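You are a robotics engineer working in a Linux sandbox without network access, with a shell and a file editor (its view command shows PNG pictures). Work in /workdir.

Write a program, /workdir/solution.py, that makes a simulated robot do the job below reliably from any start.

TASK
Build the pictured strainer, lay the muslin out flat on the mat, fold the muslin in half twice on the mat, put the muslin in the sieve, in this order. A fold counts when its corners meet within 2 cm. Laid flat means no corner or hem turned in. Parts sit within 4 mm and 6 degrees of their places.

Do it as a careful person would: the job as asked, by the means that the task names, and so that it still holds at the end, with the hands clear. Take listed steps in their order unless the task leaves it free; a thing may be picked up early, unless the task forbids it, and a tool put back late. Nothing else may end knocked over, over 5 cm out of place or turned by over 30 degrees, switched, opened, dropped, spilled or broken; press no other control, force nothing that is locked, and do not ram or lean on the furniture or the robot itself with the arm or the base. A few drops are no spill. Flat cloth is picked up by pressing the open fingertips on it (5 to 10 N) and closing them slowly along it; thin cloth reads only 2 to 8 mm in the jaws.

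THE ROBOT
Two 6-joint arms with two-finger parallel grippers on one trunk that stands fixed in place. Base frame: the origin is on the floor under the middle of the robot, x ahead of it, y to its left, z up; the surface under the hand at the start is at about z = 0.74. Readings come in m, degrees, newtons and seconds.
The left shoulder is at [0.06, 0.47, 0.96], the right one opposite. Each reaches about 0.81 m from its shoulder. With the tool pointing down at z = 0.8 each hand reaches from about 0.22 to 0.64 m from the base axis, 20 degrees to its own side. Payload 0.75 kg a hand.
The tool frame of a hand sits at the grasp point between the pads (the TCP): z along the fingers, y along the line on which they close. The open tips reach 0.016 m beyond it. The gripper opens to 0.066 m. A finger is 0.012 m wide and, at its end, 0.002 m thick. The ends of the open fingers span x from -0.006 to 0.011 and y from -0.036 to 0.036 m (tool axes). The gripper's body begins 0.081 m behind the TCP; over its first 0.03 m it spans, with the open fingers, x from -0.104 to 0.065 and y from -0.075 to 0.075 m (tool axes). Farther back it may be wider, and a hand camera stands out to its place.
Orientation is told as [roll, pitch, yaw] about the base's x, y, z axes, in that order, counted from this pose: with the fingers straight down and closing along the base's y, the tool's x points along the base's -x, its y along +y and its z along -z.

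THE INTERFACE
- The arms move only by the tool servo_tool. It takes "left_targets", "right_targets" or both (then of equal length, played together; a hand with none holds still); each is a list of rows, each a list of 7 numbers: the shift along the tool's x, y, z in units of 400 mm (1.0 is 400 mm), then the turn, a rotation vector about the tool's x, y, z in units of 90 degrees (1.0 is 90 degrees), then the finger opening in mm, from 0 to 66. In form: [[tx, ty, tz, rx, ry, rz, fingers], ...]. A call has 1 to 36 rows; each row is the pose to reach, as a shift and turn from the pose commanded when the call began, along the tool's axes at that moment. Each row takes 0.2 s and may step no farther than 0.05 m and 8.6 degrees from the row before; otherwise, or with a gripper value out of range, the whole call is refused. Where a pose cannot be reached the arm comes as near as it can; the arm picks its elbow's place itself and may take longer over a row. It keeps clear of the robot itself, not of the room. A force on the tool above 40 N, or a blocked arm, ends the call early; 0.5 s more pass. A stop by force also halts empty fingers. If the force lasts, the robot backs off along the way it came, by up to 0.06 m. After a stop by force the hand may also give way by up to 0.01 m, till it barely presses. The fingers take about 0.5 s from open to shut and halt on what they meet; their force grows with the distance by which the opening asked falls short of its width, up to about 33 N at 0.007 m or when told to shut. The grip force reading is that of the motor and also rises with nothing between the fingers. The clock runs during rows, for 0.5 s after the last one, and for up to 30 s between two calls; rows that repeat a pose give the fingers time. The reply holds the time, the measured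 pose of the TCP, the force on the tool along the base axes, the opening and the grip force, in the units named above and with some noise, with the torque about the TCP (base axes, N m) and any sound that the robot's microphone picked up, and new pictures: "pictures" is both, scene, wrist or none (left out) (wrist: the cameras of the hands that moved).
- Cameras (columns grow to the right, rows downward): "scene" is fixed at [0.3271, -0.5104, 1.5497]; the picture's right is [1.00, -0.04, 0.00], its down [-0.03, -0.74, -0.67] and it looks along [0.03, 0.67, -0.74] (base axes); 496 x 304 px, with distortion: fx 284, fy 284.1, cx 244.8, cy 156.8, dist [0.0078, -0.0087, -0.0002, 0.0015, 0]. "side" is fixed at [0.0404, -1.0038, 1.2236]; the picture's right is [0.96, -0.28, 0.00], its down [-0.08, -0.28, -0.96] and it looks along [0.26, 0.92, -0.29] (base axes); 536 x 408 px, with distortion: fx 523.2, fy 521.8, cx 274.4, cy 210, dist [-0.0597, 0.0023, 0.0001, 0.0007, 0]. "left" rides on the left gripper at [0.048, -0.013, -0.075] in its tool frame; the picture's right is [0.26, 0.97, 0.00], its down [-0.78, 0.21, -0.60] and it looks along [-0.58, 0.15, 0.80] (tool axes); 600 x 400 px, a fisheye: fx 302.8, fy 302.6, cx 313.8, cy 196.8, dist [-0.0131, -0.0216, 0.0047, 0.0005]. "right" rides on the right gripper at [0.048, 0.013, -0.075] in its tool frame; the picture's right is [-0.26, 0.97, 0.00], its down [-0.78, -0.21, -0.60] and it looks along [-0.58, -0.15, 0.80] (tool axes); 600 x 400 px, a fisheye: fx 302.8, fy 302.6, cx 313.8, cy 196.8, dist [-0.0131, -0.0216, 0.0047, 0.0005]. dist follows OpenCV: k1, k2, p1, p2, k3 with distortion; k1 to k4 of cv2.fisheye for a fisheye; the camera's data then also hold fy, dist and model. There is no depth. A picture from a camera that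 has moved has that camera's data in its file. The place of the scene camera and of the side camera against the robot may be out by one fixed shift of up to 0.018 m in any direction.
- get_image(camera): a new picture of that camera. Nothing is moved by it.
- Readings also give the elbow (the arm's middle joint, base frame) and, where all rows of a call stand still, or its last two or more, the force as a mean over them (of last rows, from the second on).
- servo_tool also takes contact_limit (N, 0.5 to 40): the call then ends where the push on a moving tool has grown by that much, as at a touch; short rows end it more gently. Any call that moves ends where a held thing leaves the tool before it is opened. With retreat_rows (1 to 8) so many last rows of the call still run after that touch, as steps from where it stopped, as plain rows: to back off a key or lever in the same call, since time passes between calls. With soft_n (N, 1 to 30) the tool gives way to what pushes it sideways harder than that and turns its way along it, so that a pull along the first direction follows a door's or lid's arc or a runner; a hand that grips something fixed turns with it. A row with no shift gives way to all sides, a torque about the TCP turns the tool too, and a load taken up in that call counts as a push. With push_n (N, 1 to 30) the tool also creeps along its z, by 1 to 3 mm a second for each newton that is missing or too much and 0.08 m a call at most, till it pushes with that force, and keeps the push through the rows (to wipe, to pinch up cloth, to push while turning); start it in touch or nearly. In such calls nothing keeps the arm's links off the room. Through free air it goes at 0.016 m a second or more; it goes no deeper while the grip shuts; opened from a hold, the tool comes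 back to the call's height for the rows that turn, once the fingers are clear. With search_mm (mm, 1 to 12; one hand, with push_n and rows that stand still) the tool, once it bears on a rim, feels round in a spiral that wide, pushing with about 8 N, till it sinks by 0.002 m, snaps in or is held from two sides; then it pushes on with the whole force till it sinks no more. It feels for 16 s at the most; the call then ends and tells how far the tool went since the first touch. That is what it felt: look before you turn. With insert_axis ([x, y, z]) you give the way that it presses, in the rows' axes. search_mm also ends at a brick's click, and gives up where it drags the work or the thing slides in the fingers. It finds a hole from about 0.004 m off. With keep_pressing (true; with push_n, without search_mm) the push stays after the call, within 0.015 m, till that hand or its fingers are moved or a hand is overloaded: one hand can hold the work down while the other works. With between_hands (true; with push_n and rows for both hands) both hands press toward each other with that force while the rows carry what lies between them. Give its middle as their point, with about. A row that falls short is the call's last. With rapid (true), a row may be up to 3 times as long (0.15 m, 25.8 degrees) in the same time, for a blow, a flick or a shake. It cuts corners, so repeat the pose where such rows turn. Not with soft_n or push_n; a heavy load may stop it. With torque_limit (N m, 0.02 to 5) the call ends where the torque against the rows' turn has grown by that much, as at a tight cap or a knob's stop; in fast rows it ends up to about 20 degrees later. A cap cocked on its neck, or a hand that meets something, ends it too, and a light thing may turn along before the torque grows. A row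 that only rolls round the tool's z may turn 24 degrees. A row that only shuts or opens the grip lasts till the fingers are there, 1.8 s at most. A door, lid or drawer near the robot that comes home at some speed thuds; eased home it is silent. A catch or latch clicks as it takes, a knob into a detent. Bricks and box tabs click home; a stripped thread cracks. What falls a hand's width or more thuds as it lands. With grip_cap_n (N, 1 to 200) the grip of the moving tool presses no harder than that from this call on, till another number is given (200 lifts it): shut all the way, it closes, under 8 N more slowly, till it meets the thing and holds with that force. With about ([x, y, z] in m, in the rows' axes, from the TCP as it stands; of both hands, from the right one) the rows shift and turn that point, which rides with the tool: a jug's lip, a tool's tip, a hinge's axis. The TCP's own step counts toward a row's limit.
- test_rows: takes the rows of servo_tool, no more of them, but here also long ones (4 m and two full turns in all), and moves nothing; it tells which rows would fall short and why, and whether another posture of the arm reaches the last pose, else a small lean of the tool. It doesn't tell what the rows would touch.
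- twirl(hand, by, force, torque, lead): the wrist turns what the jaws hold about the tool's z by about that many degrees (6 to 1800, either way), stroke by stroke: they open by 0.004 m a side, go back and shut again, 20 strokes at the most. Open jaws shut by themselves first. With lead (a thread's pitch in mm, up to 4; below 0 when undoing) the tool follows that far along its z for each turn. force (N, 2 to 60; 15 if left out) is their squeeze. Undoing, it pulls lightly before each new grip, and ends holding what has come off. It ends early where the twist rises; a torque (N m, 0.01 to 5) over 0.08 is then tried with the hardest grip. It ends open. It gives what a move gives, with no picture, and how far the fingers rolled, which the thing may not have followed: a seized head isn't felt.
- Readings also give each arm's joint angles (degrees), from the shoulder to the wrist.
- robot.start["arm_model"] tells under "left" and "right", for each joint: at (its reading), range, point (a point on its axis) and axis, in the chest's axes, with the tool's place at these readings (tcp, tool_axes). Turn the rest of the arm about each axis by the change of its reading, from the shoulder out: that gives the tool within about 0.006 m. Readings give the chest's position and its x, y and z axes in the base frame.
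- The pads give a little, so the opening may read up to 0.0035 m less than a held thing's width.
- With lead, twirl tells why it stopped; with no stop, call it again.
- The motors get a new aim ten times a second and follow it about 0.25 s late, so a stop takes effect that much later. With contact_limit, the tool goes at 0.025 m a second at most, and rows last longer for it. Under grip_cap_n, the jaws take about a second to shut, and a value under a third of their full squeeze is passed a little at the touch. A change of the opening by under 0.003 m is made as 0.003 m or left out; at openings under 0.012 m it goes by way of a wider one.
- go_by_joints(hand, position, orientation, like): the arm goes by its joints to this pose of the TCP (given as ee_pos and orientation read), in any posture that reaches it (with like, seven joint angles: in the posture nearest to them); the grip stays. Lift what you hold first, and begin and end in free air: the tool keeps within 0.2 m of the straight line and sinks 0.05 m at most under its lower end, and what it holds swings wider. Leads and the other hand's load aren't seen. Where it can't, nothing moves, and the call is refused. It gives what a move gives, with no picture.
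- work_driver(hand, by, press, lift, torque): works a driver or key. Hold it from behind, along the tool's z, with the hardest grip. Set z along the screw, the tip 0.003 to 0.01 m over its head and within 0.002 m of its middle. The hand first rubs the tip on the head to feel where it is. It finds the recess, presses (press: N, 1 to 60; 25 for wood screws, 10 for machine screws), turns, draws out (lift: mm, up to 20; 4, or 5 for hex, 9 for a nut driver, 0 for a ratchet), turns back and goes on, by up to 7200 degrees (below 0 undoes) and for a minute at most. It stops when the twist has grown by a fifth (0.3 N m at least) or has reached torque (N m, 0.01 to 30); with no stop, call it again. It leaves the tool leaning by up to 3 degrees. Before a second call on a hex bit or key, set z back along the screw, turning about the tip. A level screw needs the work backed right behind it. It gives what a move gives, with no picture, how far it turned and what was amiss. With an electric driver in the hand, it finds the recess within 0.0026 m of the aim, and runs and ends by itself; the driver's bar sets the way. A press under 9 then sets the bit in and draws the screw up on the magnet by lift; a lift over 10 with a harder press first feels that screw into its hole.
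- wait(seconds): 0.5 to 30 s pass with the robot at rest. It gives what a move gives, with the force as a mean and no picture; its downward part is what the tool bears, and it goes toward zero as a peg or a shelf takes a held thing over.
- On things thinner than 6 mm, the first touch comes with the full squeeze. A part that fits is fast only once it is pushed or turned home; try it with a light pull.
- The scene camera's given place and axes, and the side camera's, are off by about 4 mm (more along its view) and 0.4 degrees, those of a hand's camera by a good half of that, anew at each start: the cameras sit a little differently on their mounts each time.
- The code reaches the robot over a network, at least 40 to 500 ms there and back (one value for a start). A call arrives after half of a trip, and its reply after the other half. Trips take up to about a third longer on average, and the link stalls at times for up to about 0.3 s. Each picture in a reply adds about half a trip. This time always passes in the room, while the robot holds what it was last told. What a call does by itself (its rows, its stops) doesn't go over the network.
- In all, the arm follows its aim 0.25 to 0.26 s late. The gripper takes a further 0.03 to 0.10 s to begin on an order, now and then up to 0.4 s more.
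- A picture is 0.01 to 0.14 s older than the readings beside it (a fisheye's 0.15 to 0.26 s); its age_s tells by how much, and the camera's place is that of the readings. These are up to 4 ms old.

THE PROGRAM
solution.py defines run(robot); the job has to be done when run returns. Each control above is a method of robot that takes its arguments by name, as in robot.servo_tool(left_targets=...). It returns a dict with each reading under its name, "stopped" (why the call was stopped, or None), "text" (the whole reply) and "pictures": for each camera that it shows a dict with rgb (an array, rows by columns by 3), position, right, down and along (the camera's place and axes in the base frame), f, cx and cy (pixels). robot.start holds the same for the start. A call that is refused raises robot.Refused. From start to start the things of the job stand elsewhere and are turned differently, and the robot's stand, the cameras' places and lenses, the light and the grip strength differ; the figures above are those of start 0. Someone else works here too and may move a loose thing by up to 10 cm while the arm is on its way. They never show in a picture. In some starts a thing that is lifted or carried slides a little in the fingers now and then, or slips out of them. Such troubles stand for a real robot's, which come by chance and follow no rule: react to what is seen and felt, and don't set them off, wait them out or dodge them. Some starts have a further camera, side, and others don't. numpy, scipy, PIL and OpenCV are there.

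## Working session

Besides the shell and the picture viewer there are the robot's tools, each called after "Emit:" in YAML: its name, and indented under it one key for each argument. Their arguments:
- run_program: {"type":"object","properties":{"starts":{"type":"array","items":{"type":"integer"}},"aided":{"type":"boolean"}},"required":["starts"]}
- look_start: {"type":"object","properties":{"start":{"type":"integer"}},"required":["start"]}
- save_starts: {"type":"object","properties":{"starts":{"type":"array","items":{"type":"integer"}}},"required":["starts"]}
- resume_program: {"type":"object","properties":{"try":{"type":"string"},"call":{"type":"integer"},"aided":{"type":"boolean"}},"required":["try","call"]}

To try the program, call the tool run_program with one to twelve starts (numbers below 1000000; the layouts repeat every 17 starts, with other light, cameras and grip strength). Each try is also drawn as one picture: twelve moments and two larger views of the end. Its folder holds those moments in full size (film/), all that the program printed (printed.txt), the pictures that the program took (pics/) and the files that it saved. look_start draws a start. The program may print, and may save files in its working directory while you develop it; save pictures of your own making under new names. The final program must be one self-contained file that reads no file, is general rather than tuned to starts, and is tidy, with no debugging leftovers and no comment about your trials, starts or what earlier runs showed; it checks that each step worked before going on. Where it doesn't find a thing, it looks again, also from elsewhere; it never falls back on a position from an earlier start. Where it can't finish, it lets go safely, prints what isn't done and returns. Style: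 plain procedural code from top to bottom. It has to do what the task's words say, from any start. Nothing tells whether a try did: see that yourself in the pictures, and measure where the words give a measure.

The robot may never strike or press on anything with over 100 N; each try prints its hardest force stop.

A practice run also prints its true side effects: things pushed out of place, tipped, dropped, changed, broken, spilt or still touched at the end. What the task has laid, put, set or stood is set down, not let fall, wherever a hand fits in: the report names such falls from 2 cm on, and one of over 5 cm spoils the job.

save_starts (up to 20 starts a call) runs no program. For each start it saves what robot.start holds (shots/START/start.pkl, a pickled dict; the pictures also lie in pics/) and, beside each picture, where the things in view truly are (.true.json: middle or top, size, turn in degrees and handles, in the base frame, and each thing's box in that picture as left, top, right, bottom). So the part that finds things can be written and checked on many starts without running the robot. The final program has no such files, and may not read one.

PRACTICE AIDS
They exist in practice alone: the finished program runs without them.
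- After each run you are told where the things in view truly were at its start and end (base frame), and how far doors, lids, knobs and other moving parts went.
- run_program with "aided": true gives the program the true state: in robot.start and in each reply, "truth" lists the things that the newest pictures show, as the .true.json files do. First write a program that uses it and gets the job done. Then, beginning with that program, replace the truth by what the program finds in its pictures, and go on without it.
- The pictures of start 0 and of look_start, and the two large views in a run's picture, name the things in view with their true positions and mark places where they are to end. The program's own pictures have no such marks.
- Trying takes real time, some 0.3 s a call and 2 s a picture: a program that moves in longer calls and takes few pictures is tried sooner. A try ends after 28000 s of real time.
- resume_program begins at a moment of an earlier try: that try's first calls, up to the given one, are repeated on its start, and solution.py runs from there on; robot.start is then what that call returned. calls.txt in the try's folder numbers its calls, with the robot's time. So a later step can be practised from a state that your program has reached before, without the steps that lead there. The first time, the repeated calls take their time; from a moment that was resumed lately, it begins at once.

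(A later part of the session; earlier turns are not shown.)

Emit:
run_program:
  starts: [63,64,65,66,67,68,69,70,71,72,73,74]
  aided: true

```text
start 63: the program ran to its end; ended at 564 s after 190 calls; force stops 0; side effects: none; picture: runs/042_start63/film.png
truly, at the start (base frame, m): strainer base middle [0.32, 0.392, 0.748], turned -89.0 degrees; drip dish middle [0.57, 0.553, 0.76], turned -90.0 degrees; catch can middle [0.488, 0.588, 0.774], turned -90.0 degrees; strainer post middle [0.504, 0.703, 0.81], turned -90.0 degrees; strainer post middle [0.504, 0.658, 0.81], turned -90.0 degrees; strainer post middle [0.564, 0.703, 0.81], turned -90.0 degrees; strainer post middle [0.564, 0.658, 0.81], turned -90.0 degrees; tin hopper middle [0.338, 0.663, 0.784], turned -88.0 degrees; sieve middle [0.56, 0.37, 0.757], turned -89.0 degrees; muslin middle [0.555, -0.253, 0.754], its own corners [[0.544, -0.183, 0.741], [0.49, -0.228, 0.741], [0.584, -0.291, 0.767], [0.629, -0.221, 0.741]], 22% lying open; mat top [0.439, 0.06, 0.744], turned -70.0 degrees; sieve top [0.56, 0.37, 0.744], turned -89.0 degrees; mat middle [0.439, 0.06, 0.742], turned -70.0 degrees; hopper board middle [0.338, 0.663, 0.772], turned -88.0 degrees; leg board middle [0.534, 0.618, 0.75], turned -90.0 degrees
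truly, at the end (base frame, m): strainer base middle [0.32, 0.392, 0.748], turned -89.0 degrees; drip dish middle [0.57, 0.553, 0.76], turned -90.0 degrees; catch can middle [0.488, 0.588, 0.774], turned -90.0 degrees; strainer post middle [0.504, 0.703, 0.81], turned -90.0 degrees; strainer post middle [0.504, 0.658, 0.81], turned -90.0 degrees; strainer post middle [0.564, 0.703, 0.81], turned -90.0 degrees; strainer post middle [0.564, 0.658, 0.81], turned -90.0 degrees; tin hopper middle [0.338, 0.663, 0.784], turned -88.0 degrees; sieve middle [0.56, 0.37, 0.757], turned -89.0 degrees; muslin middle [0.559, 0.359, 0.751], its own corners [[0.526, 0.421, 0.758], [0.512, 0.413, 0.758], [0.512, 0.424, 0.752], [0.507, 0.41, 0.752]], 25% lying open; mat top [0.44, 0.056, 0.744], turned -71.0 degrees; sieve top [0.56, 0.37, 0.744], turned -89.0 degrees; mat middle [0.44, 0.056, 0.742], turned -71.0 degrees; hopper board middle [0.338, 0.663, 0.772], turned -88.0 degrees
wall 1748 cpu 13 [189 560.5] mat off [-2.29    2.9433 -0.003 ]

start 64: the program ran to its end; ended at 779 s after 230 calls; force stops 0; side effects: none; picture: runs/042_start64/film.png
truly, at the start (base frame, m): strainer base middle [0.315, 0.342, 0.748], turned -91.0 degrees; drip dish middle [0.577, 0.543, 0.76], turned -91.0 degrees; catch can middle [0.495, 0.579, 0.774], turned -91.0 degrees; strainer post middle [0.513, 0.694, 0.81], turned -91.0 degrees; strainer post middle [0.512, 0.649, 0.81], turned -91.0 degrees; strainer post middle [0.573, 0.693, 0.81], turned -91.0 degrees; strainer post middle [0.572, 0.648, 0.81], turned -91.0 degrees; tin hopper middle [0.316, 0.659, 0.784], turned -83.0 degrees; sieve middle [0.575, 0.348, 0.757], turned -87.0 degrees; muslin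 middle [0.555, -0.253, 0.754], its own corners [[0.544, -0.183, 0.741], [0.49, -0.228, 0.741], [0.584, -0.291, 0.767], [0.629, -0.221, 0.741]], 22% lying open; mat top [0.403, 0.031, 0.744], turned -98.0 degrees; sieve top [0.575, 0.348, 0.744], turned -87.0 degrees; mat middle [0.403, 0.031, 0.742], turned -98.0 degrees; hopper board middle [0.316, 0.659, 0.772], turned -83.0 degrees; leg board middle [0.542, 0.608, 0.75], turned -91.0 degrees
truly, at the end (base frame, m): strainer base middle [0.315, 0.342, 0.748], turned -91.0 degrees; drip dish middle [0.577, 0.543, 0.76], turned -91.0 degrees; catch can middle [0.495, 0.579, 0.774], turned -91.0 degrees; strainer post middle [0.513, 0.694, 0.81], turned -91.0 degrees; strainer post middle [0.512, 0.649, 0.81], turned -91.0 degrees; strainer post middle [0.573, 0.693, 0.81], turned -91.0 degrees; strainer post middle [0.572, 0.648, 0.81], turned -91.0 degrees; tin hopper middle [0.316, 0.659, 0.784], turned -83.0 degrees; sieve middle [0.575, 0.348, 0.757], turned -87.0 degrees; muslin middle [0.456, 0.075, 0.749], its own corners [[0.44, 0.151, 0.746], [0.456, 0.127, 0.746], [0.457, 0.131, 0.745], [0.446, 0.158, 0.755]], 29% lying open; mat top [0.406, 0.024, 0.744], turned -100.0 degrees; sieve top [0.575, 0.348, 0.744], turned -87.0 degrees; mat middle [0.406, 0.024, 0.742], turned -100.0 degrees; hopper board middle [0.316, 0.659, 0.772], turned -83.0 degrees
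wall 2118 cpu 17 [229 774.0] GIVEUP LATE

start 65: the program ran to its end; ended at 565 s after 197 calls; force stops 0; side effects: none; picture: runs/042_start65/film.png
truly, at the start (base frame, m): strainer base middle [0.327, 0.362, 0.748], turned -87.0 degrees; drip dish middle [0.574, 0.537, 0.76], turned -89.0 degrees; catch can middle [0.491, 0.571, 0.774], turned -89.0 degrees; strainer post middle [0.506, 0.686, 0.81], turned -89.0 degrees; strainer post middle [0.507, 0.641, 0.81], turned -89.0 degrees; strainer post middle [0.566, 0.687, 0.81], turned -89.0 degrees; strainer post middle [0.567, 0.642, 0.81], turned -89.0 degrees; tin hopper middle [0.341, 0.628, 0.784], turned -91.0 degrees; sieve middle [0.58, 0.375, 0.757], turned -86.0 degrees; muslin middle [0.555, -0.253, 0.754], its own corners [[0.544, -0.183, 0.741], [0.49, -0.228, 0.741], [0.584, -0.291, 0.767], [0.629, -0.221, 0.741]], 22% lying open; mat top [0.408, 0.027, 0.744], turned -69.0 degrees; sieve top [0.58, 0.375, 0.744], turned -86.0 degrees; mat middle [0.408, 0.027, 0.742], turned -69.0 degrees; hopper board middle [0.341, 0.628, 0.772], turned -91.0 degrees
truly, at the end (base frame, m): strainer base middle [0.327, 0.362, 0.748], turned -87.0 degrees; drip dish middle [0.574, 0.537, 0.76], turned -89.0 degrees; catch can middle [0.491, 0.571, 0.774], turned -89.0 degrees; strainer post middle [0.506, 0.686, 0.81], turned -89.0 degrees; strainer post middle [0.507, 0.641, 0.81], turned -89.0 degrees; strainer post middle [0.566, 0.687, 0.81], turned -89.0 degrees; strainer post middle [0.567, 0.642, 0.81], turned -89.0 degrees; tin hopper middle [0.341, 0.628, 0.784], turned -91.0 degrees; sieve middle [0.58, 0.375, 0.757], turned -86.0 degrees; muslin middle [0.407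, 0.018, 0.752], its own corners [[0.379, -0.117, 0.745], [0.323, -0.027, 0.749], [0.422, 0.128, 0.749], [0.487, -0.043, 0.745]], 46% lying open; mat top [0.407, 0.022, 0.744], turned -71.0 degrees; sieve top [0.58, 0.375, 0.744], turned -86.0 degrees; hopper board middle [0.341, 0.628, 0.772], turned -91.0 degrees; mat middle [0.407, 0.022, 0.742], turned -71.0 degrees
wall 1738 cpu 15 [196 560.8] GIVEUP LATE

start 66: the program ran to its end; ended at 764 s after 247 calls; force stops 0; side effects: none; picture: runs/042_start66/film.png
truly, at the start (base frame, m): strainer base middle [0.298, 0.375, 0.748], turned -90.0 degrees; drip dish middle [0.572, 0.547, 0.76], turned -94.0 degrees; catch can middle [0.492, 0.588, 0.774], turned -94.0 degrees; strainer post middle [0.515, 0.701, 0.81], turned -94.0 degrees; strainer post middle [0.512, 0.656, 0.81], turned -94.0 degrees; strainer post middle [0.575, 0.698, 0.81], turned -94.0 degrees; strainer post middle [0.572, 0.653, 0.81], turned -94.0 degrees; tin hopper middle [0.327, 0.644, 0.784], turned -88.0 degrees; sieve middle [0.576, 0.348, 0.757], turned -93.0 degrees; muslin middle [0.555, -0.253, 0.754], its own corners [[0.544, -0.183, 0.741], [0.49, -0.228, 0.741], [0.584, -0.291, 0.767], [0.629, -0.221, 0.741]], 22% lying open; mat top [0.409, 0.026, 0.744], turned -83.0 degrees; sieve top [0.576, 0.348, 0.744], turned -93.0 degrees; mat middle [0.409, 0.026, 0.742], turned -83.0 degrees; hopper board middle [0.327, 0.644, 0.772], turned -88.0 degrees; leg board middle [0.54, 0.615, 0.75], turned -94.0 degrees
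truly, at the end (base frame, m): strainer base middle [0.298, 0.375, 0.748], turned -90.0 degrees; drip dish middle [0.572, 0.547, 0.76], turned -94.0 degrees; catch can middle [0.492, 0.588, 0.774], turned -94.0 degrees; strainer post middle [0.515, 0.701, 0.81], turned -94.0 degrees; strainer post middle [0.512, 0.656, 0.81], turned -94.0 degrees; strainer post middle [0.575, 0.698, 0.81], turned -94.0 degrees; strainer post middle [0.572, 0.653, 0.81], turned -94.0 degrees; tin hopper middle [0.327, 0.644, 0.784], turned -88.0 degrees; sieve middle [0.576, 0.348, 0.757], turned -93.0 degrees; muslin middle [0.584, 0.356, 0.75], its own corners [[0.524, 0.403, 0.745], [0.527, 0.381, 0.749], [0.524, 0.386, 0.762], [0.524, 0.395, 0.75]], 26% lying open; mat top [0.413, 0.021, 0.744], turned -83.0 degrees; sieve top [0.576, 0.348, 0.744], turned -93.0 degrees; hopper board middle [0.327, 0.644, 0.772], turned -88.0 degrees; mat middle [0.413, 0.021, 0.742], turned -83.0 degrees
wall 2261 cpu 18 [246 760.3] F2 dragged   L2 225 120  6 | U2   6   6  1 | U1  -8 -12  5 | L1  -6  -6 18 | spread 24 planar 22

start 67: the program ran to its end; ended at 521 s after 176 calls; force stops 0; side effects: none; picture: runs/042_start67/film.png
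truly, at the start (base frame, m): strainer base middle [0.327, 0.392, 0.748], turned -84.0 degrees; drip dish middle [0.583, 0.535, 0.76], turned -94.0 degrees; catch can middle [0.504, 0.576, 0.774], turned -94.0 degrees; strainer post middle [0.528, 0.69, 0.81], turned -94.0 degrees; strainer post middle [0.525, 0.645, 0.81], turned -94.0 degrees; strainer post middle [0.588, 0.685, 0.81], turned -94.0 degrees; strainer post middle [0.585, 0.64, 0.81], turned -94.0 degrees; tin hopper middle [0.331, 0.672, 0.784], turned -85.0 degrees; sieve middle [0.546, 0.359, 0.757], turned -88.0 degrees; muslin middle [0.555, -0.253, 0.754], its own corners [[0.544, -0.183, 0.741], [0.49, -0.228, 0.741], [0.584, -0.291, 0.767], [0.629, -0.221, 0.741]], 22% lying open; mat top [0.433, 0.051, 0.744], turned -97.0 degrees; sieve top [0.546, 0.359, 0.744], turned -88.0 degrees; mat middle [0.433, 0.051, 0.742], turned -97.0 degrees; hopper board middle [0.331, 0.672, 0.772], turned -85.0 degrees; leg board middle [0.552, 0.603, 0.75], turned -94.0 degrees
truly, at the end (base frame, m): strainer base middle [0.327, 0.392, 0.748], turned -84.0 degrees; drip dish middle [0.583, 0.535, 0.76], turned -94.0 degrees; catch can middle [0.504, 0.576, 0.774], turned -94.0 degrees; strainer post middle [0.528, 0.69, 0.81], turned -94.0 degrees; strainer post middle [0.525, 0.645, 0.81], turned -94.0 degrees; strainer post middle [0.588, 0.685, 0.81], turned -94.0 degrees; strainer post middle [0.585, 0.64, 0.81], turned -94.0 degrees; tin hopper middle [0.331, 0.672, 0.784], turned -85.0 degrees; sieve middle [0.546, 0.359, 0.757], turned -88.0 degrees; muslin middle [0.546, 0.339, 0.757], its own corners [[0.538, 0.402, 0.748], [0.495, 0.394, 0.757], [0.513, 0.403, 0.767], [0.499, 0.336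, 0.747]], 22% lying open; mat top [0.434, 0.045, 0.744], turned -98.0 degrees; sieve top [0.546, 0.359, 0.744], turned -88.0 degrees; mat middle [0.434, 0.045, 0.742], turned -98.0 degrees; hopper board middle [0.331, 0.672, 0.772], turned -85.0 degrees
wall 1506 cpu 12 [175 517.4] mat off [-0.9154  6.5816  0.1411]

start 68: the program ran to its end; ended at 521 s after 174 calls; force stops 0; side effects: none; picture: runs/042_start68/film.png
truly, at the start (base frame, m): strainer base middle [0.334, 0.348, 0.748], turned -89.0 degrees; drip dish middle [0.591, 0.543, 0.76], turned -85.0 degrees; catch can middle [0.506, 0.57, 0.774], turned -85.0 degrees; strainer post middle [0.512, 0.686, 0.81], turned -85.0 degrees; strainer post middle [0.516, 0.642, 0.81], turned -85.0 degrees; strainer post middle [0.572, 0.692, 0.81], turned -85.0 degrees; strainer post middle [0.576, 0.647, 0.81], turned -85.0 degrees; tin hopper middle [0.332, 0.662, 0.784], turned -89.0 degrees; sieve middle [0.544, 0.367, 0.757], turned -97.0 degrees; muslin middle [0.555, -0.253, 0.754], its own corners [[0.544, -0.183, 0.741], [0.49, -0.228, 0.741], [0.584, -0.291, 0.767], [0.629, -0.221, 0.741]], 22% lying open; mat top [0.409, 0.009, 0.744], turned -74.0 degrees; sieve top [0.544, 0.367, 0.744], turned -97.0 degrees; mat middle [0.409, 0.009, 0.742], turned -74.0 degrees; hopper board middle [0.332, 0.662, 0.772], turned -89.0 degrees; leg board middle [0.549, 0.604, 0.75], turned -85.0 degrees
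truly, at the end (base frame, m): strainer base middle [0.334, 0.348, 0.748], turned -89.0 degrees; drip dish middle [0.591, 0.543, 0.76], turned -85.0 degrees; catch can middle [0.506, 0.57, 0.774], turned -85.0 degrees; strainer post middle [0.512, 0.686, 0.81], turned -85.0 degrees; strainer post middle [0.516, 0.642, 0.81], turned -85.0 degrees; strainer post middle [0.572, 0.692, 0.81], turned -85.0 degrees; strainer post middle [0.576, 0.647, 0.81], turned -85.0 degrees; tin hopper middle [0.332, 0.662, 0.784], turned -89.0 degrees; sieve middle [0.544, 0.367, 0.757], turned -97.0 degrees; muslin middle [0.412, 0.007, 0.746], its own corners [[0.276, 0.103, 0.749], [0.316, -0.123, 0.754], [0.551, -0.089, 0.748], [0.514, 0.148, 0.752]], 97% lying open; mat top [0.415, 0.016, 0.744], turned -76.0 degrees; sieve top [0.544, 0.367, 0.744], turned -97.0 degrees; hopper board middle [0.332, 0.662, 0.772], turned -89.0 degrees; mat middle [0.415, 0.016, 0.742], turned -76.0 degrees
wall 1603 cpu 14 [173 516.4] GIVEUP LATE

start 69: the program ran to its end; ended at 842 s after 272 calls; force stops 1, the hardest at 40 N; side effects: none; picture: runs/042_start69/film.png
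truly, at the start (base frame, m): strainer base middle [0.338, 0.353, 0.748], turned -87.0 degrees; drip dish middle [0.583, 0.548, 0.76], turned -91.0 degrees; catch can middle [0.502, 0.585, 0.774], turned -91.0 degrees; strainer post middle [0.521, 0.7, 0.81], turned -91.0 degrees; strainer post middle [0.52, 0.655, 0.81], turned -91.0 degrees; strainer post middle [0.581, 0.699, 0.81], turned -91.0 degrees; strainer post middle [0.58, 0.654, 0.81], turned -91.0 degrees; tin hopper middle [0.335, 0.661, 0.784], turned -85.0 degrees; sieve middle [0.57, 0.355, 0.757], turned -97.0 degrees; muslin middle [0.555, -0.253, 0.754], its own corners [[0.544, -0.183, 0.741], [0.49, -0.228, 0.741], [0.584, -0.291, 0.767], [0.629, -0.221, 0.741]], 22% lying open; mat top [0.404, 0.049, 0.744], turned -87.0 degrees; sieve top [0.57, 0.355, 0.744], turned -97.0 degrees; mat middle [0.404, 0.049, 0.742], turned -87.0 degrees; hopper board middle [0.335, 0.661, 0.772], turned -85.0 degrees
truly, at the end (base frame, m): strainer base middle [0.338, 0.353, 0.748], turned -87.0 degrees; drip dish middle [0.583, 0.548, 0.76], turned -91.0 degrees; catch can middle [0.502, 0.585, 0.774], turned -91.0 degrees; strainer post middle [0.521, 0.7, 0.81], turned -91.0 degrees; strainer post middle [0.52, 0.655, 0.81], turned -91.0 degrees; strainer post middle [0.581, 0.699, 0.81], turned -91.0 degrees; strainer post middle [0.58, 0.654, 0.81], turned -91.0 degrees; tin hopper middle [0.335, 0.661, 0.784], turned -85.0 degrees; sieve middle [0.57, 0.355, 0.757], turned -97.0 degrees; muslin middle [0.419, 0.072, 0.75], its own corners [[0.403, 0.156, 0.745], [0.41, 0.133, 0.746], [0.413, 0.134, 0.745], [0.401, 0.149, 0.748]], 27% lying open; mat top [0.407, 0.042, 0.744], turned -89.0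 degrees; sieve top [0.57, 0.355, 0.744], turned -97.0 degrees; mat middle [0.407, 0.042, 0.742], turned -89.0 degrees; hopper board middle [0.335, 0.661, 0.772], turned -85.0 degrees
truly, parts that move: gift box right back ear turns from 90 (shut) to 0 (open) degrees: 0 at the start, 0 to 0 on the way, 0 at the end; gift box lid turns from 90 (shut) to 0 (open) degrees: 0 at the start, 0 to 0 on the way, 0 at the end; gift box back wall turns from 90 (shut) to 0 (open) degrees: -0 at the start, -0 to -0 on the way, -0 at the end
wall 2501 cpu 22 [271 837.5] GIVEUP LATE

start 70: the program ran to its end; ended at 538 s after 182 calls; force stops 0; side effects: none; picture: runs/042_start70/film.png
truly, at the start (base frame, m): strainer base middle [0.298, 0.404, 0.748], turned -93.0 degrees; drip dish middle [0.596, 0.55, 0.76], turned -85.0 degrees; catch can middle [0.511, 0.578, 0.774], turned -85.0 degrees; strainer post middle [0.517, 0.694, 0.81], turned -85.0 degrees; strainer post middle [0.521, 0.649, 0.81], turned -85.0 degrees; strainer post middle [0.577, 0.699, 0.81], turned -85.0 degrees; strainer post middle [0.581, 0.654, 0.81], turned -85.0 degrees; tin hopper middle [0.342, 0.697, 0.784], turned -93.0 degrees; sieve middle [0.535, 0.376, 0.757], turned -98.0 degrees; muslin middle [0.555, -0.253, 0.754], its own corners [[0.544, -0.183, 0.741], [0.49, -0.228, 0.741], [0.584, -0.291, 0.767], [0.629, -0.221, 0.741]], 22% lying open; mat top [0.41, 0.046, 0.744], turned -109.0 degrees; sieve top [0.535, 0.376, 0.744], turned -98.0 degrees; mat middle [0.41, 0.046, 0.742], turned -109.0 degrees; hopper board middle [0.342, 0.697, 0.772], turned -93.0 degrees; leg board middle [0.554, 0.612, 0.75], turned -85.0 degrees
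truly, at the end (base frame, m): strainer base middle [0.298, 0.404, 0.748], turned -93.0 degrees; drip dish middle [0.596, 0.55, 0.76], turned -85.0 degrees; catch can middle [0.511, 0.578, 0.774], turned -85.0 degrees; strainer post middle [0.517, 0.694, 0.81], turned -85.0 degrees; strainer post middle [0.521, 0.649, 0.81], turned -85.0 degrees; strainer post middle [0.577, 0.699, 0.81], turned -85.0 degrees; strainer post middle [0.581, 0.654, 0.81], turned -85.0 degrees; tin hopper middle [0.342, 0.697, 0.784], turned -93.0 degrees; sieve middle [0.535, 0.376, 0.757], turned -98.0 degrees; muslin middle [0.531, 0.374, 0.749], its own corners [[0.484, 0.433, 0.747], [0.479, 0.424, 0.745], [0.488, 0.44, 0.748], [0.483, 0.437, 0.746]], 25% lying open; mat top [0.41, 0.046, 0.744], turned -109.0 degrees; sieve top [0.535, 0.376, 0.744], turned -98.0 degrees; mat middle [0.41, 0.046, 0.742], turned -109.0 degrees
wall 1757 cpu 14 [181 534.5] mat off [-0.7391 -1.0434 -0.0751]

start 71: the program ran to its end; ended at 596 s after 185 calls; force stops 0; side effects: none; picture: runs/042_start71/film.png
truly, at the start (base frame, m): strainer base middle [0.322, 0.379, 0.748], turned -101.0 degrees; drip dish middle [0.576, 0.545, 0.76], turned -90.0 degrees; catch can middle [0.494, 0.58, 0.774], turned -90.0 degrees; strainer post middle [0.51, 0.695, 0.81], turned -90.0 degrees; strainer post middle [0.51, 0.65, 0.81], turned -90.0 degrees; strainer post middle [0.57, 0.695, 0.81], turned -90.0 degrees; strainer post middle [0.57, 0.65, 0.81], turned -90.0 degrees; tin hopper middle [0.322, 0.697, 0.784], turned -91.0 degrees; sieve middle [0.553, 0.385, 0.757], turned -94.0 degrees; muslin middle [0.555, -0.253, 0.754], its own corners [[0.544, -0.183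, 0.741], [0.49, -0.228, 0.741], [0.584, -0.291, 0.767], [0.629, -0.221, 0.741]], 22% lying open; mat top [0.428, 0.028, 0.744], turned -97.0 degrees; sieve top [0.553, 0.385, 0.744], turned -94.0 degrees; mat middle [0.428, 0.028, 0.742], turned -97.0 degrees; hopper board middle [0.322, 0.697, 0.772], turned -91.0 degrees; leg board middle [0.54, 0.61, 0.75], turned -90.0 degrees
truly, at the end (base frame, m): strainer base middle [0.322, 0.379, 0.748], turned -101.0 degrees; drip dish middle [0.576, 0.545, 0.76], turned -90.0 degrees; catch can middle [0.494, 0.58, 0.774], turned -90.0 degrees; strainer post middle [0.51, 0.695, 0.81], turned -90.0 degrees; strainer post middle [0.51, 0.65, 0.81], turned -90.0 degrees; strainer post middle [0.57, 0.695, 0.81], turned -90.0 degrees; strainer post middle [0.57, 0.65, 0.81], turned -90.0 degrees; tin hopper middle [0.322, 0.697, 0.784], turned -91.0 degrees; sieve middle [0.553, 0.385, 0.757], turned -94.0 degrees; muslin middle [0.549, 0.38, 0.75], its own corners [[0.502, 0.433, 0.745], [0.498, 0.436, 0.76], [0.497, 0.441, 0.751], [0.506, 0.44, 0.748]], 25% lying open; mat top [0.431, 0.012, 0.744], turned -100.0 degrees; sieve top [0.553, 0.385, 0.744], turned -94.0 degrees
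wall 1711 cpu 13 [184 592.2] mat off [22.5967 -9.1732  0.3415]

start 72: the program ran to its end; ended at 520 s after 177 calls; force stops 0; side effects: none; picture: runs/042_start72/film.png
truly, at the start (base frame, m): strainer base middle [0.309, 0.37, 0.748], turned -89.0 degrees; drip dish middle [0.579, 0.554, 0.76], turned -90.0 degrees; catch can middle [0.497, 0.589, 0.774], turned -90.0 degrees; strainer post middle [0.513, 0.704, 0.81], turned -90.0 degrees; strainer post middle [0.513, 0.659, 0.81], turned -90.0 degrees; strainer post middle [0.573, 0.704, 0.81], turned -90.0 degrees; strainer post middle [0.573, 0.659, 0.81], turned -90.0 degrees; tin hopper middle [0.344, 0.689, 0.784], turned -92.0 degrees; sieve middle [0.535, 0.37, 0.757], turned -85.0 degrees; muslin middle [0.555, -0.253, 0.754], its own corners [[0.544, -0.183, 0.741], [0.49, -0.228, 0.741], [0.584, -0.291, 0.767], [0.629, -0.221, 0.741]], 22% lying open; mat top [0.417, 0.051, 0.744], turned -101.0 degrees; sieve top [0.535, 0.37, 0.744], turned -85.0 degrees; mat middle [0.417, 0.051, 0.742], turned -101.0 degrees; hopper board middle [0.344, 0.689, 0.772], turned -92.0 degrees; leg board middle [0.543, 0.619, 0.75], turned -90.0 degrees
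truly, at the end (base frame, m): strainer base middle [0.309, 0.37, 0.748], turned -89.0 degrees; drip dish middle [0.579, 0.554, 0.76], turned -90.0 degrees; catch can middle [0.497, 0.589, 0.774], turned -90.0 degrees; strainer post middle [0.513, 0.704, 0.81], turned -90.0 degrees; strainer post middle [0.513, 0.659, 0.81], turned -90.0 degrees; strainer post middle [0.573, 0.704, 0.81], turned -90.0 degrees; strainer post middle [0.573, 0.659, 0.81], turned -90.0 degrees; tin hopper middle [0.344, 0.689, 0.784], turned -92.0 degrees; sieve middle [0.535, 0.37, 0.757], turned -85.0 degrees; muslin middle [0.414, 0.058, 0.751], its own corners [[0.414, 0.164, 0.745], [0.351, -0.037, 0.744], [0.349, -0.05, 0.745], [0.399, 0.157, 0.745]], 41% lying open; mat top [0.419, 0.053, 0.744], turned -101.0 degrees; sieve top [0.535, 0.37, 0.744], turned -85.0 degrees; mat middle [0.419, 0.053, 0.742], turned -101.0 degrees
truly, parts that move: gift box right back ear turns from 90 (shut) to 0 (open) degrees: 0 at the start, 0 to 0 on the way, 0 at the end
wall 1595 cpu 12 [176 515.6] GIVEUP LATE

start 73: the program ran to its end; ended at 659 s after 208 calls; force stops 0; side effects: none; picture: runs/042_start73/film.png
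truly, at the start (base frame, m): strainer base middle [0.332, 0.385, 0.748], turned -89.0 degrees; drip dish middle [0.584, 0.542, 0.76], turned -94.0 degrees; catch can middle [0.504, 0.583, 0.774], turned -94.0 degrees; strainer post middle [0.528, 0.697, 0.81], turned -94.0 degrees; strainer post middle [0.525, 0.652, 0.81], turned -94.0 degrees; strainer post middle [0.588, 0.692, 0.81], turned -94.0 degrees; strainer post middle [0.585, 0.647, 0.81], turned -94.0 degrees; tin hopper middle [0.314, 0.655, 0.784], turned -90.0 degrees; sieve middle [0.532, 0.363, 0.757], turned -87.0 degrees; muslin middle [0.555, -0.253, 0.754], its own corners [[0.544, -0.183, 0.741], [0.49, -0.228, 0.741], [0.584, -0.291, 0.767], [0.629, -0.221, 0.741]], 22% lying open; mat top [0.396, 0.011, 0.744], turned -77.0 degrees; sieve top [0.532, 0.363, 0.744], turned -87.0 degrees; mat middle [0.396, 0.011, 0.742], turned -77.0 degrees; hopper board middle [0.314, 0.655, 0.772], turned -90.0 degrees
truly, at the end (base frame, m): strainer base middle [0.332, 0.385, 0.748], turned -89.0 degrees; drip dish middle [0.584, 0.542, 0.76], turned -94.0 degrees; catch can middle [0.504, 0.583, 0.774], turned -94.0 degrees; strainer post middle [0.528, 0.697, 0.81], turned -94.0 degrees; strainer post middle [0.525, 0.652, 0.81], turned -94.0 degrees; strainer post middle [0.588, 0.692, 0.81], turned -94.0 degrees; strainer post middle [0.585, 0.647, 0.81], turned -94.0 degrees; tin hopper middle [0.314, 0.655, 0.784], turned -90.0 degrees; sieve middle [0.532, 0.363, 0.757], turned -87.0 degrees; muslin middle [0.429, 0.075, 0.749], its own corners [[0.419, 0.161, 0.745], [0.432, 0.114, 0.747], [0.421, 0.131, 0.745], [0.422, 0.16, 0.746]], 28% lying open; mat top [0.396, 0.005, 0.744], turned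 -78.0 degrees; sieve top [0.532, 0.363, 0.744], turned -87.0 degrees; hopper board middle [0.314, 0.655, 0.772], turned -90.0 degrees
truly, parts that move: gift box right lid wing turns from 90 (shut) to 0 (open) degrees: 0 at the start, 0 to 0 on the way, 0 at the end; gift box right back ear turns from 90 (shut) to 0 (open) degrees: 0 at the start, 0 to 0 on the way, 0 at the end
wall 1853 cpu 16 [207 653.8] GIVEUP LATE

start 74: the program ran to its end; ended at 548 s after 193 calls; force stops 0; side effects: none; picture: runs/042_start74/film.png
truly, at the start (base frame, m): strainer base middle [0.317, 0.357, 0.748], turned -92.0 degrees; drip dish middle [0.571, 0.547, 0.76], turned -94.0 degrees; catch can middle [0.492, 0.589, 0.774], turned -94.0 degrees; strainer post middle [0.517, 0.702, 0.81], turned -94.0 degrees; strainer post middle [0.513, 0.657, 0.81], turned -94.0 degrees; strainer post middle [0.577, 0.697, 0.81], turned -94.0 degrees; strainer post middle [0.573, 0.653, 0.81], turned -94.0 degrees; tin hopper middle [0.335, 0.638, 0.784], turned -90.0 degrees; sieve middle [0.534, 0.366, 0.757], turned -75.0 degrees; muslin middle [0.555, -0.253, 0.754], its own corners [[0.544, -0.183, 0.741], [0.49, -0.228, 0.741], [0.584, -0.291, 0.767], [0.629, -0.221, 0.741]], 22% lying open; mat top [0.397, 0.057, 0.744], turned -89.0 degrees; sieve top [0.534, 0.366, 0.744], turned -75.0 degrees; mat middle [0.397, 0.057, 0.742], turned -89.0 degrees; hopper board middle [0.335, 0.638, 0.772], turned -90.0 degrees; yellow t-shirt middle [0.542, 0.881, 0.773], its own corners (two of the hem, then the upper outer ends) [[0.557, 0.925, 0.741], [0.562, 0.87, 0.741], [0.561, 0.782, 0.741], [0.491, 0.926, 0.741]], the middle of its top edge [0.54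, 0.851, 0.797], 19% lying open
truly, at the end (base frame, m): strainer base middle [0.317, 0.357, 0.748], turned -92.0 degrees; drip dish middle [0.571, 0.547, 0.76], turned -94.0 degrees; catch can middle [0.492, 0.589, 0.774], turned -94.0 degrees; strainer post middle [0.517, 0.702, 0.81], turned -94.0 degrees; strainer post middle [0.513, 0.657, 0.81], turned -94.0 degrees; strainer post middle [0.577, 0.697, 0.81], turned -94.0 degrees; strainer post middle [0.573, 0.653, 0.81], turned -94.0 degrees; tin hopper middle [0.335, 0.638, 0.784], turned -90.0 degrees; sieve middle [0.534, 0.366, 0.757], turned -75.0 degrees; muslin middle [0.333, 0.022, 0.751], its own corners [[0.248, -0.072, 0.745], [0.43, 0.054, 0.76], [0.27, 0.111, 0.745], [0.274, -0.074, 0.745]], 50% lying open; mat top [0.394, 0.047, 0.744], turned -91.0 degrees; sieve top [0.534, 0.366, 0.744], turned -75.0 degrees; mat middle [0.394, 0.047, 0.742], turned -91.0 degrees; hopper board middle [0.335, 0.638, 0.772], turned -90.0 degrees
wall 1637 cpu 18 [192 543.8] GIVEUP LATE
```

```bash
cd /workdir; python3 s8.py 042; cat show.sh
```

```text
63 D:20 | D:30 | H-3:34 | S+0:63 | H-r3:99/95 g19 e10 z7 | H-r3:104/98 g4 e2 z5 | FLAT | D:48 | D:26 | D:25
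64 D:21 | D:28 | H-7:47 | S+0:77 | H-7:101/96 g16 e26 z5 | D:102/97 g5 e7 z5 | H+3:105/100 g2 e8 z4 | FLAT | D:51 | D:50 | D:27 | D:27 | D:29 | D:28
65 D:20 | D:35 | S+0:69 | H+0:91/86 g30 e33 z9 | H-r7:100/95 g10 e10 z15 | D:102/96 g4 e12 z16 | H-r7:105/98 g5 e12 z19 | D:105/98 g4 e12 z19 | H-r7:104/99 g10 e13 z16 | FLAT | D:50 | D:27 | D:47
66 D:21 | D:34 | H-7:46 | H+3:47 | H-7:46 | S+3:57 | H-7:86 | H-r7:81 | H-r:82 | H-r7:99/94 g7 e20 z15 | D:100/95 g8 e20 z16 | FLAT | D:50 | D:26
67 D:20 | D:41 | S+0:44 | H-7:86 | H-r7:104/99 g6 e6 z5 | FLAT | D:52 | D:25
68 D:21 | D:44 | H+3:73 | H-r7:93/89 g34 e74 z14 | H+3:103/98 g16 e7 z11 | D:103/98 g5 e3 z9 | FLAT | D:50 | D:50 | D:48 | D:48 | H-r7:97/92 g23 e23 z3 | H+3:103/97 g13 e5 z10
69 D:21 | D:33 | S+0:71 | H-r7:102/97 g8 e11 z7 | FLAT | D:48 | H-7:55 | S+r0:50 | H-7:46 | H-r7:93/90 g20 e39 z1 | H+3:104/98 g11 e11 z5 | D:104/99 g10 e25 z5 | H-r7:103/98 g8 e14 z10 | D:103/98 g6 e9 z9 | FLAT | D:49 | D:50 | D:25 | D:24 | D:25 | D:25
70 D:21 | D:29 | H-7:43 | S+3:55 | S-0:98/92 g36 e64 z5 | H+3:99/94 g22 e21 z11 | D:101/96 g8 e21 z9 | H-7:105/100 g3 e4 z11 | FLAT | D:48 | D:25
71 D:21 | D:31 | H-7:32 | H+5:64 | H-r:64 | H-r7:94/89 g29 e39 z8 | H-r7:105/99 g4 e2 z9 | FLAT | D:50 | D:25 | D:25
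72 D:20 | D:41 | H-7:58 | H+5:95/89 g29 e74 z3 | H-7:104/98 g5 e7 z6 | FLAT | D:52 | D:51 | D:25 | D:41
73 D:21 | D:34 | S-7:42 | S+0:84 | H-7:103/98 g9 e18 z8 | D:103/98 g11 e25 z7 | H+0:105/100 g9 e10 z8 | FLAT | D:50 | D:27 | D:26 | D:28 | D:28
74 D:21 | D:34 | S+0:45 | H-r:44 | S+:47 | H-r:40 | H-r:39 | S-r:35 | S-7:102/96 g10 e26 z12 | FLAT | D:52 | H-7:52
r=$1; shift; for k in "$@"; do echo "== $k"; grep -E "FLAT|SIDE|F0|F1 (seen|dragged|trued)|\] lower [0-9]|overhang|\] turn |F2 (lifted|released|dragged|laid|end|before)|zone|\] carry|in sieve|FOLDED|AGAIN|SERVED|GIVEUP|\] lifted" runs/${r}_start$k/log.txt | sed -n '/FLAT/,$p' | sed -e 's/| lower .*//' -e 's/\[(.left.*//' -e 's/\[(.right.*//' | cut -c1-130 | sed -e 's/^\[ *[0-9]* *\([0-9]*\)\.[0-9]\]/\1/' -e 's/  */ /g'; done
```

```bash
cd /workdir && bash show.sh 042 63 64 65 66 67 68
```

```text
== 63
265 FLAT
265 SIDE 1
265 F0 upper z [2. 5.] lower z [1. 1.] hems 0.242 0.241 open 0.98
288 lifted [0.0019, 0.0019]
310 F1 seen -26 8 1 lz 1 d 27 | -21 0 5 lz 5 d 21 
316 lower 0.2312 
328 F1 dragged 9 6 1 lz 1 d 11 | 6 -4 1 lz 1 d 7 
332 overhang left [10.9 10.3]
332 overhang right [ 2.7 -3.5]
343 F1 dragged 3 5 3 lz 1 d 6 | 18 -11 1 lz 1 d 21 
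347 overhang left [3.9 7.7]
347 overhang right [ 12.2 -11.3]
360 F1 dragged 2 6 3 lz 1 d 7 | 16 -8 2 lz 1 d 17 
364 overhang left [3.7 9.3]
364 overhang right [10.3 -5.3]
378 F1 dragged 3 5 2 lz 1 d 6 | 14 -7 3 lz 2 d 15 
381 overhang left [3.6 8.6]
381 overhang right [ 8.8 -5.4]
381 F1 trued 3 5 2 lz 1 d 6 | 14 -7 3 lz 2 d 15 
392 F1 dragged 2 7 1 lz 1 d 7 | 15 -7 2 lz 1 d 17 
397 F1 seen 2 7 1 lz 1 d 7 | 15 -7 2 lz 1 d 17 
397 turn (-0.008, 0.027, 0.027, 0.0027) 0.6 -0.89 [0.7 0.8 0. ]
397 F2 before L2 -8 -1 1 | U2 6 2 1 | U1-229 3 2 | L1-236 -13 1 | spread 242 planar 242
414 lifted [0.0019]
416 F2 lifted L2 -7 -1 1 | U2 6 0 1 | U1-163 4 62 | L1-171 -17 67 | spread 190 planar 178
416 zone 319 0
429 F2 released L2 -7 -1 1 | U2 8 2 1 | U1 -6 4 9 | L1 -7 -12 5 | spread 20 planar 20
440 F2 dragged L2 -7 -1 1 | U2 9 1 1 | U1 -6 4 10 | L1 1 -12 4 | spread 19 planar 18
444 overhang left [ 2.9 -4.2]
454 F2 dragged L2 -7 -1 1 | U2 15 -0 1 | U1 3 1 9 | L1 10 -15 5 | spread 19 planar 18
458 overhang left [ 8.6 -5.6]
458 FOLDED
468 carry (-0.008, 0.038, 0.038, 0.0042) 0.0 [-5. -0. 1.] [ 0. -0. -44.]
486 lifted [0.0019]
489 F2 lifted L2 -8 -3 1 | U2 -30 -40 69 | U1 -35 -34 78 | L1 -28 -44 72 | spread 91 planar 52
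489 zone 320 185
500 overhang left [ 6.3 -7.5]
505 carry (-0.008, 0.046, 0.046, 0.0042) 0.0 [-4. -0. 1.] [ 0. -0. 46.]
523 lifted [0.0029]
526 F2 lifted L2 -52 -45 74 | U2 7 -8 70 | U1 4 -6 81 | L1 8 -10 80 | spread 14 planar 13
526 zone 324 0
542 F2 laid L2 192 119 8 | U2 14 4 12 | U1 5 -1 14 | L1 19 -7 15 | spread 22 planar 21
557 in sieve 0.61 0.0 128.99 251.7441 9975
557 F2 end L2 191 120 8 | U2 14 5 8 | U1 6 -2 14 | L1 21 -7 14 | spread 23 planar 22
557 SERVED
== 64
325 FLAT
325 SIDE 1
325 F0 upper z [1. 3.] lower z [4. 1.] hems 0.241 0.24 open 1.0
351 lifted [0.002, 0.0017]
375 F1 seen -34 -21 2 lz 1 d 40 | -12 5 3 lz 7 d 14 
382 lower 0.2387 
396 F1 dragged -6 -20 2 lz 1 d 21 | 30 -3 7 lz 6 d 30 
400 overhang left [ 0.6 -0.9]
400 overhang right [20.2 -1.8]
413 F1 dragged 7 -19 1 lz 1 d 20 | 14 -7 5 lz 7 d 15 
417 overhang left [ 13.3 -13.5]
417 overhang right [ 5.1 -4.4]
432 F1 dragged -3 -2 2 lz 1 d 3 | 17 -3 6 lz 7 d 17 
436 overhang left [-0.6 -0.2]
436 overhang right [ 8.4 -1.5]
436 F1 trued -3 -2 2 lz 1 d 3 | 17 -3 6 lz 7 d 17 
448 F1 dragged -3 1 1 lz 1 d 3 | 19 -6 5 lz 7 d 20 
455 F1 seen -3 1 1 lz 1 d 3 | 19 -6 5 lz 7 d 20 
455 turn (-0.008, 0.027, 0.027, 0.0027) 0.6 -0.87 [0.7 0.7 0. ]
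455 F2 before L2 -6 -3 1 | U2 1 -3 1 | U1-235 5 5 | L1-240 -15 7 | spread 241 planar 241
475 lifted [0.0017]
478 F2 lifted L2 -4 -4 1 | U2 2 -2 1 | U1-184 5 62 | L1-232 -14 7 | spread 234 planar 234
478 zone 322 275
494 turn (-0.008, 0.033, 0.033, 0.0027) 0.6 -0.87 [0.7 0.7 0. ]
494 F2 before L2 -4 -4 1 | U2 2 -2 1 | U1-233 7 8 | L1-233 -14 7 | spread 236 planar 235
514 lifted [0.0026]
517 F2 lifted L2 -2 -4 1 | U2 1 -3 1 | U1-164 6 73 | L1-185 -22 63 | spread 197 planar 187
517 zone 318 0
530 F2 released L2 -2 -4 1 | U2 1 -3 1 | U1 -16 4 8 | L1 -22 -13 7 | spread 26 planar 26
543 F2 dragged L2 -2 -4 1 | U2 3 -3 1 | U1 -15 5 7 | L1 -14 -13 5 | spread 21 planar 20
548 overhang left [ 3.5 -4.5]
560 F2 dragged L2 -2 -4 1 | U2 3 -3 1 | U1 -10 5 6 | L1 -10 -12 5 | spread 17 planar 17
565 overhang left [ 3.6 -4.5]
577 F2 dragged L2 -2 -4 1 | U2 3 -3 1 | U1 -8 4 6 | L1 -7 -13 5 | spread 17 planar 17
582 overhang left [ 3.6 -5.6]
595 F2 dragged L2 -2 -4 1 | U2 3 -4 1 | U1 -8 5 5 | L1 -5 -13 6 | spread 18 planar 18
599 overhang left [ 4. -4.6]
612 F2 dragged L2 -2 -4 1 | U2 4 -3 1 | U1 -3 5 6 | L1 2 -13 6 | spread 19 planar 19
616 overhang left [ 3.7 -5.5]
629 F2 dragged L2 -2 -4 1 | U2 5 -2 0 | U1 2 6 5 | L1 11 -17 4 | spread 25 planar 25
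633 overhang left [13.1 -7. ]
633 FOLDED
645 carry (-0.008, 0.038, 0.038, 0.0042) 0.0 [-5. 0. -1.] [ 0. -0. -42.]
665 lifted [0.0026]
668 F2 lifted L2 -3 -10 1 | U2 -46 -40 71 | U1 -49 -38 90 | L1 -36 -52 82 | spread 109 planar 63
668 zone 324 204
682 overhang left [ 6.6 -24.2]
695 F2 dragged L2 -4 -9 1 | U2 -8 -2 2 | U1 -2 20 2 | L1 -1 6 2 | spread 22 planar 22
700 overhang left [ 2.5 -2.5]
705 carry (-0.008, 0.046, 0.046, 0.0042) 0.0 [-4. -1. 11.] [ 0. -0. 48.]
727 lifted [0.0023]
729 F2 lifted L2 -11 -20 1 | U2 -33 -41 71 | U1 -43 -35 77 | L1 -36 -39 84 | spread 99 planar 55
729 zone 321 204
749 overhang left [ 2.5 -12.4]
761 F2 dragged L2 -11 -20 1 | U2 -4 -2 2 | U1 3 26 2 | L1 12 27 11 | spread 34 planar 33
765 overhang left [8.5 2.9]
771 AGAIN
774 GIVEUP LATE
== 65
324 FLAT
324 SIDE 1
324 F0 upper z [9. 1.] lower z [ 1. 16.] hems 0.235 0.234 open 0.99
343 lifted [0.0073, 0.0021]
366 F1 seen -36 10 15 lz 8 d 38 | -27 -10 10 lz 1 d 30 
372 lower 0.2366 
383 F1 dragged 3 2 19 lz 7 d 13 | 11 -10 4 lz 1 d 15 
387 overhang left [ 8.3 -5.1]
387 overhang right [ 18.8 -10.8]
398 F1 dragged -3 6 16 lz 8 d 10 | 3 -10 9 lz 1 d 13 
401 overhang left [-0.6 -6.9]
401 overhang right [2. 0.7]
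401 F1 trued -3 6 16 lz 8 d 10 | 3 -10 9 lz 1 d 13 
412 F1 dragged -7 4 14 lz 6 d 11 | 5 -13 4 lz 1 d 14 
418 F1 seen -7 4 14 lz 6 d 11 | 5 -13 4 lz 1 d 14 
418 turn (-0.008, 0.027, 0.027, 0.0027) 0.6 -0.86 [0.7 0.8 0. ]
418 F2 before L2 -6 -3 6 | U2 4 -7 14 | U1-232 2 4 | L1-244 -3 1 | spread 248 planar 248
435 lifted [0.0021]
437 F2 lifted L2 -8 -3 6 | U2 -4 -3 14 | U1-158 -0 81 | L1-180 -2 64 | spread 189 planar 180
437 zone 321 0
449 F2 released L2 -7 -2 3 | U2 12 -3 4 | U1 18 -6 7 | L1 13 -12 19 | spread 23 planar 19
460 F2 dragged L2 -7 -2 3 | U2 12 -3 3 | U1 19 -6 7 | L1 21 -16 18 | spread 30 planar 26
464 overhang left [12.1 -5. ]
464 FOLDED
474 carry (-0.008, 0.038, 0.038, 0.0042) 0.0 [-5. 0. -1.] [ 0. -0. -41.]
492 lifted [0.0024]
494 F2 lifted L2 -10 -9 6 | U2 4 -9 11 | U1 -29 -42 76 | L1 -20 -56 85 | spread 99 planar 60
494 zone 324 120
510 F2 laid L2 156 107 -1 | U2 -4 -35 -3 | U1 163 -59 14 | L1 158 -78 26 | spread 178 planar 176
527 in sieve 0.71 0.267 119.3665 253.1285 9904
527 F2 end L2 156 107 -1 | U2 -3 -35 -3 | U1 171 -60 7 | L1 174 -77 16 | spread 191 planar 190
540 lifted [0.0018]
555 AGAIN
560 GIVEUP LATE
== 66
459 FLAT
459 SIDE 1
459 F0 upper z [ 1. 16.] lower z [1. 7.] hems 0.218 0.239 open 0.95
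484 lifted [0.0019, 0.0021]
506 F1 seen 5 -19 4 lz 4 d 19 | -35 12 17 lz 16 d 37 
511 lower 0.2399 
522 F1 dragged 32 -23 1 lz 5 d 39 | -16 6 23 lz 1 d 28 
526 overhang left [ 28.7 -18. ]
526 overhang right [ 4.1 -2.6]
538 F1 dragged 1 -8 2 lz 1 d 8 | -15 -4 21 lz 2 d 24 
551 F1 dragged 1 -8 2 lz 1 d 8 | -4 -10 21 lz 2 d 22 
555 overhang left [0.5 0.9]
555 overhang right [ 4.6 -3.8]
568 F1 dragged 3 -5 2 lz 2 d 6 | 8 -14 17 lz 1 d 23 
572 overhang left [ 3.4 -3.2]
572 overhang right [14.6 -6.5]
585 F1 dragged 3 -5 2 lz 2 d 6 | 3 -12 15 lz 1 d 18 
589 overhang left [ 2.4 -3.4]
589 overhang right [ 8.9 -5.8]
589 F1 trued 3 -5 2 lz 2 d 6 | 3 -12 15 lz 1 d 18 
599 F1 dragged 3 4 1 lz 2 d 5 | 4 -15 12 lz 1 d 19 
604 F1 seen 3 4 1 lz 2 d 5 | 4 -15 12 lz 1 d 19 
604 turn (-0.008, 0.027, 0.027, 0.0027) 0.6 -0.89 [0.7 0.7 0. ]
604 F2 before L2 -2 -9 2 | U2 4 4 1 | U1-226 12 12 | L1-240 6 1 | spread 243 planar 243
621 lifted [0.0016]
624 F2 lifted L2 -2 -9 2 | U2 4 4 1 | U1-174 10 53 | L1-192 -3 58 | spread 204 planar 196
624 zone 323 0
636 F2 released L2 -2 -8 2 | U2 6 1 1 | U1 -18 -4 3 | L1 -33 1 10 | spread 40 planar 39
646 F2 dragged L2 -2 -8 2 | U2 6 1 1 | U1 -21 -4 3 | L1 -23 3 14 | spread 31 planar 28
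650 overhang left [ 4.1 -5.6]
660 F2 dragged L2 -2 -8 2 | U2 8 1 1 | U1 -15 -4 2 | L1 -13 -0 13 | spread 24 planar 23
664 overhang left [ 6.2 -5.8]
664 FOLDED
674 carry (-0.008, 0.038, 0.038, 0.0042) 0.0 [-5. 0. -1.] [ 0. -0. 42.]
692 lifted [0.0037]
695 F2 lifted L2 -50 -53 78 | U2 4 -4 75 | U1 -6 5 74 | L1 -9 5 88 | spread 20 planar 15
695 zone 324 0
711 F2 laid L2 224 120 8 | U2 2 2 1 | U1 -7 -8 7 | L1 -6 -6 22 | spread 24 planar 14
727 in sieve 0.61 0.0 133.8429 225.8299 10234
727 F2 end L2 225 120 6 | U2 6 6 1 | U1 -8 -12 5 | L1 -6 -6 18 | spread 24 planar 22
727 SERVED
744 F2 dragged L2 225 120 6 | U2 6 6 1 | U1 -8 -12 5 | L1 -6 -6 18 | spread 24 planar 22
760 F2 dragged L2 225 120 6 | U2 6 6 1 | U1 -8 -12 5 | L1 -6 -6 18 | spread 24 planar 22
== 67
215 FLAT
215 SIDE 1
215 F0 upper z [5. 3.] lower z [1. 1.] hems 0.237 0.236 open 0.99
236 lifted [0.0077, 0.002]
260 F1 seen -11 37 9 lz 18 d 39 | -19 -15 7 lz 3 d 24 
266 lower 0.2362 
280 F1 dragged 7 6 4 lz 1 d 10 | 22 -20 5 lz 3 d 29 
284 overhang left [18.7 11.8]
284 overhang right [ 16.7 -12.8]
296 F1 dragged -9 -8 10 lz 3 d 14 | 8 -17 7 lz 4 d 19 
299 overhang left [12.3 5.1]
299 overhang right [ 1.8 -1.1]
312 F1 dragged -13 -8 10 lz 9 d 16 | 6 -18 9 lz 3 d 20 
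315 overhang left [11.2 4.2]
315 overhang right [ 2. -3.1]
328 F1 dragged -18 -9 11 lz 9 d 21 | 5 -22 9 lz 3 d 23 
331 overhang left [11.3 4.5]
331 overhang right [0.9 0.9]
344 F1 dragged -23 -11 11 lz 9 d 26 | 4 -24 8 lz 3 d 25 
347 overhang left [11.6 3.5]
347 overhang right [ 0.6 -0.1]
360 F1 dragged -25 -10 11 lz 9 d 27 | 3 -26 8 lz 3 d 27 
364 overhang left [11.4 4.5]
364 overhang right [-0.2 -1. ]
364 F1 trued -25 -10 11 lz 9 d 27 | 3 -26 8 lz 3 d 27 
374 F1 dragged -25 -9 10 lz 8 d 26 | 4 -27 7 lz 4 d 27 
379 F1 seen -25 -9 10 lz 8 d 26 | 4 -27 7 lz 4 d 27 
379 turn (-0.008, 0.027, 0.027, 0.0027) 0.6 -0.86 [0.6 0.8 0. ]
379 F2 before L2 -2 -5 8 | U2 -9 -25 10 | U1-215 6 7 | L1-242 2 4 | spread 242 planar 242
397 lifted [0.0013]
400 F2 lifted L2 -0 -5 7 | U2 -9 -25 11 | U1-153 -1 53 | L1-185 -8 74 | spread 197 planar 185
400 zone 323 6
418 F2 released L2 0 -4 6 | U2 -6 -24 8 | U1 -44 -9 2 | L1 -8 -11 7 | spread 45 planar 45
429 F2 dragged L2 0 -4 6 | U2 -4 -25 5 | U1 -40 -10 3 | L1 3 -12 9 | spread 44 planar 43
433 overhang left [ 1.1 -2.1]
444 F2 dragged L2 0 -4 3 | U2 -3 -26 4 | U1 -40 -8 3 | L1 12 -12 10 | spread 52 planar 52
448 overhang left [ 10.7 -13.3]
448 FOLDED
459 carry (-0.008, 0.038, 0.038, 0.0042) 0.0 [-5. -0. 5.] [ 0. -0. 47.]
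478 lifted [0.0018]
480 F2 lifted L2 -50 -57 78 | U2 9 -14 57 | U1 -11 18 45 | L1 10 -10 80 | spread 50 planar 38
480 zone 321 0
497 F2 laid L2 205 105 14 | U2 33 -27 4 | U1 -43 -39 3 | L1 18 -7 23 | spread 77 planar 77
514 in sieve 0.5 0.0 109.0025 254.639 10115
514 F2 end L2 204 105 13 | U2 34 -28 4 | U1 -42 -40 3 | L1 18 -8 23 | spread 77 planar 77
514 SERVED
== 68
221 FLAT
221 SIDE 1
221 F0 upper z [7. 1.] lower z [9. 5.] hems 0.241 0.244 open 0.98
240 lifted [0.0018, 0.0051]
262 F1 seen 8 -29 6 lz 1 d 31 | -51 17 6 lz 1 d 54 
267 lower 0.2434 
280 F1 dragged 23 -25 1 lz 1 d 34 | -3 14 2 lz 1 d 15 
283 overhang left [ 15.2 -18.2]
283 overhang right [ 1.9 13.1]
294 F1 dragged 23 -21 1 lz 1 d 31 | 10 7 1 lz 1 d 12 
298 overhang left [ 14.2 -12.9]
298 overhang right [11.4 9.4]
309 F1 dragged 8 -4 6 lz 1 d 10 | 6 -8 3 lz 1 d 10 
313 overhang left [2.3 0.3]
313 overhang right [ 6.7 -7.4]
313 F1 trued 8 -4 6 lz 1 d 10 | 6 -8 3 lz 1 d 10 
323 F1 dragged 7 -4 6 lz 1 d 10 | 6 -9 1 lz 1 d 11 
329 F1 seen 7 -4 6 lz 1 d 10 | 6 -9 1 lz 1 d 11 
329 turn (-0.008, 0.027, 0.027, 0.0027) 0.6 -0.86 [0.7 0.7 0. ]
329 F2 before L2 -0 -11 1 | U2 -4 7 6 | U1-238 13 1 | L1-247 6 1 | spread 247 planar 247
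346 lifted [0.0014]
349 F2 lifted L2 5 -14 1 | U2 -5 8 6 | U1-190 11 72 | L1-243 8 1 | spread 243 planar 243
349 zone 321 233
362 turn (-0.008, 0.033, 0.033, 0.0027) 0.6 -0.87 [0.7 0.7 0. ]
362 F2 before L2 5 -14 1 | U2 -5 8 6 | U1-238 22 1 | L1-243 8 1 | spread 243 planar 243
379 lifted [0.0022]
382 F2 lifted L2 5 -15 1 | U2 -4 9 6 | U1-195 10 66 | L1-232 9 1 | spread 232 planar 232
382 zone 318 290
400 turn (-0.008, 0.036, 0.036, 0.0027) 0.6 -0.87 [0.7 0.7 0. ]
400 F2 before L2 5 -15 1 | U2 -4 9 6 | U1-238 20 1 | L1-232 10 1 | spread 239 planar 239
417 lifted [0.0019]
419 F2 lifted L2 12 -17 1 | U2 -4 9 7 | U1-195 14 64 | L1-224 15 1 | spread 224 planar 224
419 zone 319 232
428 AGAIN
452 lifted [0.0018, 0.0019]
491 lifted [0.0018, 0.0016]
516 GIVEUP LATE
```

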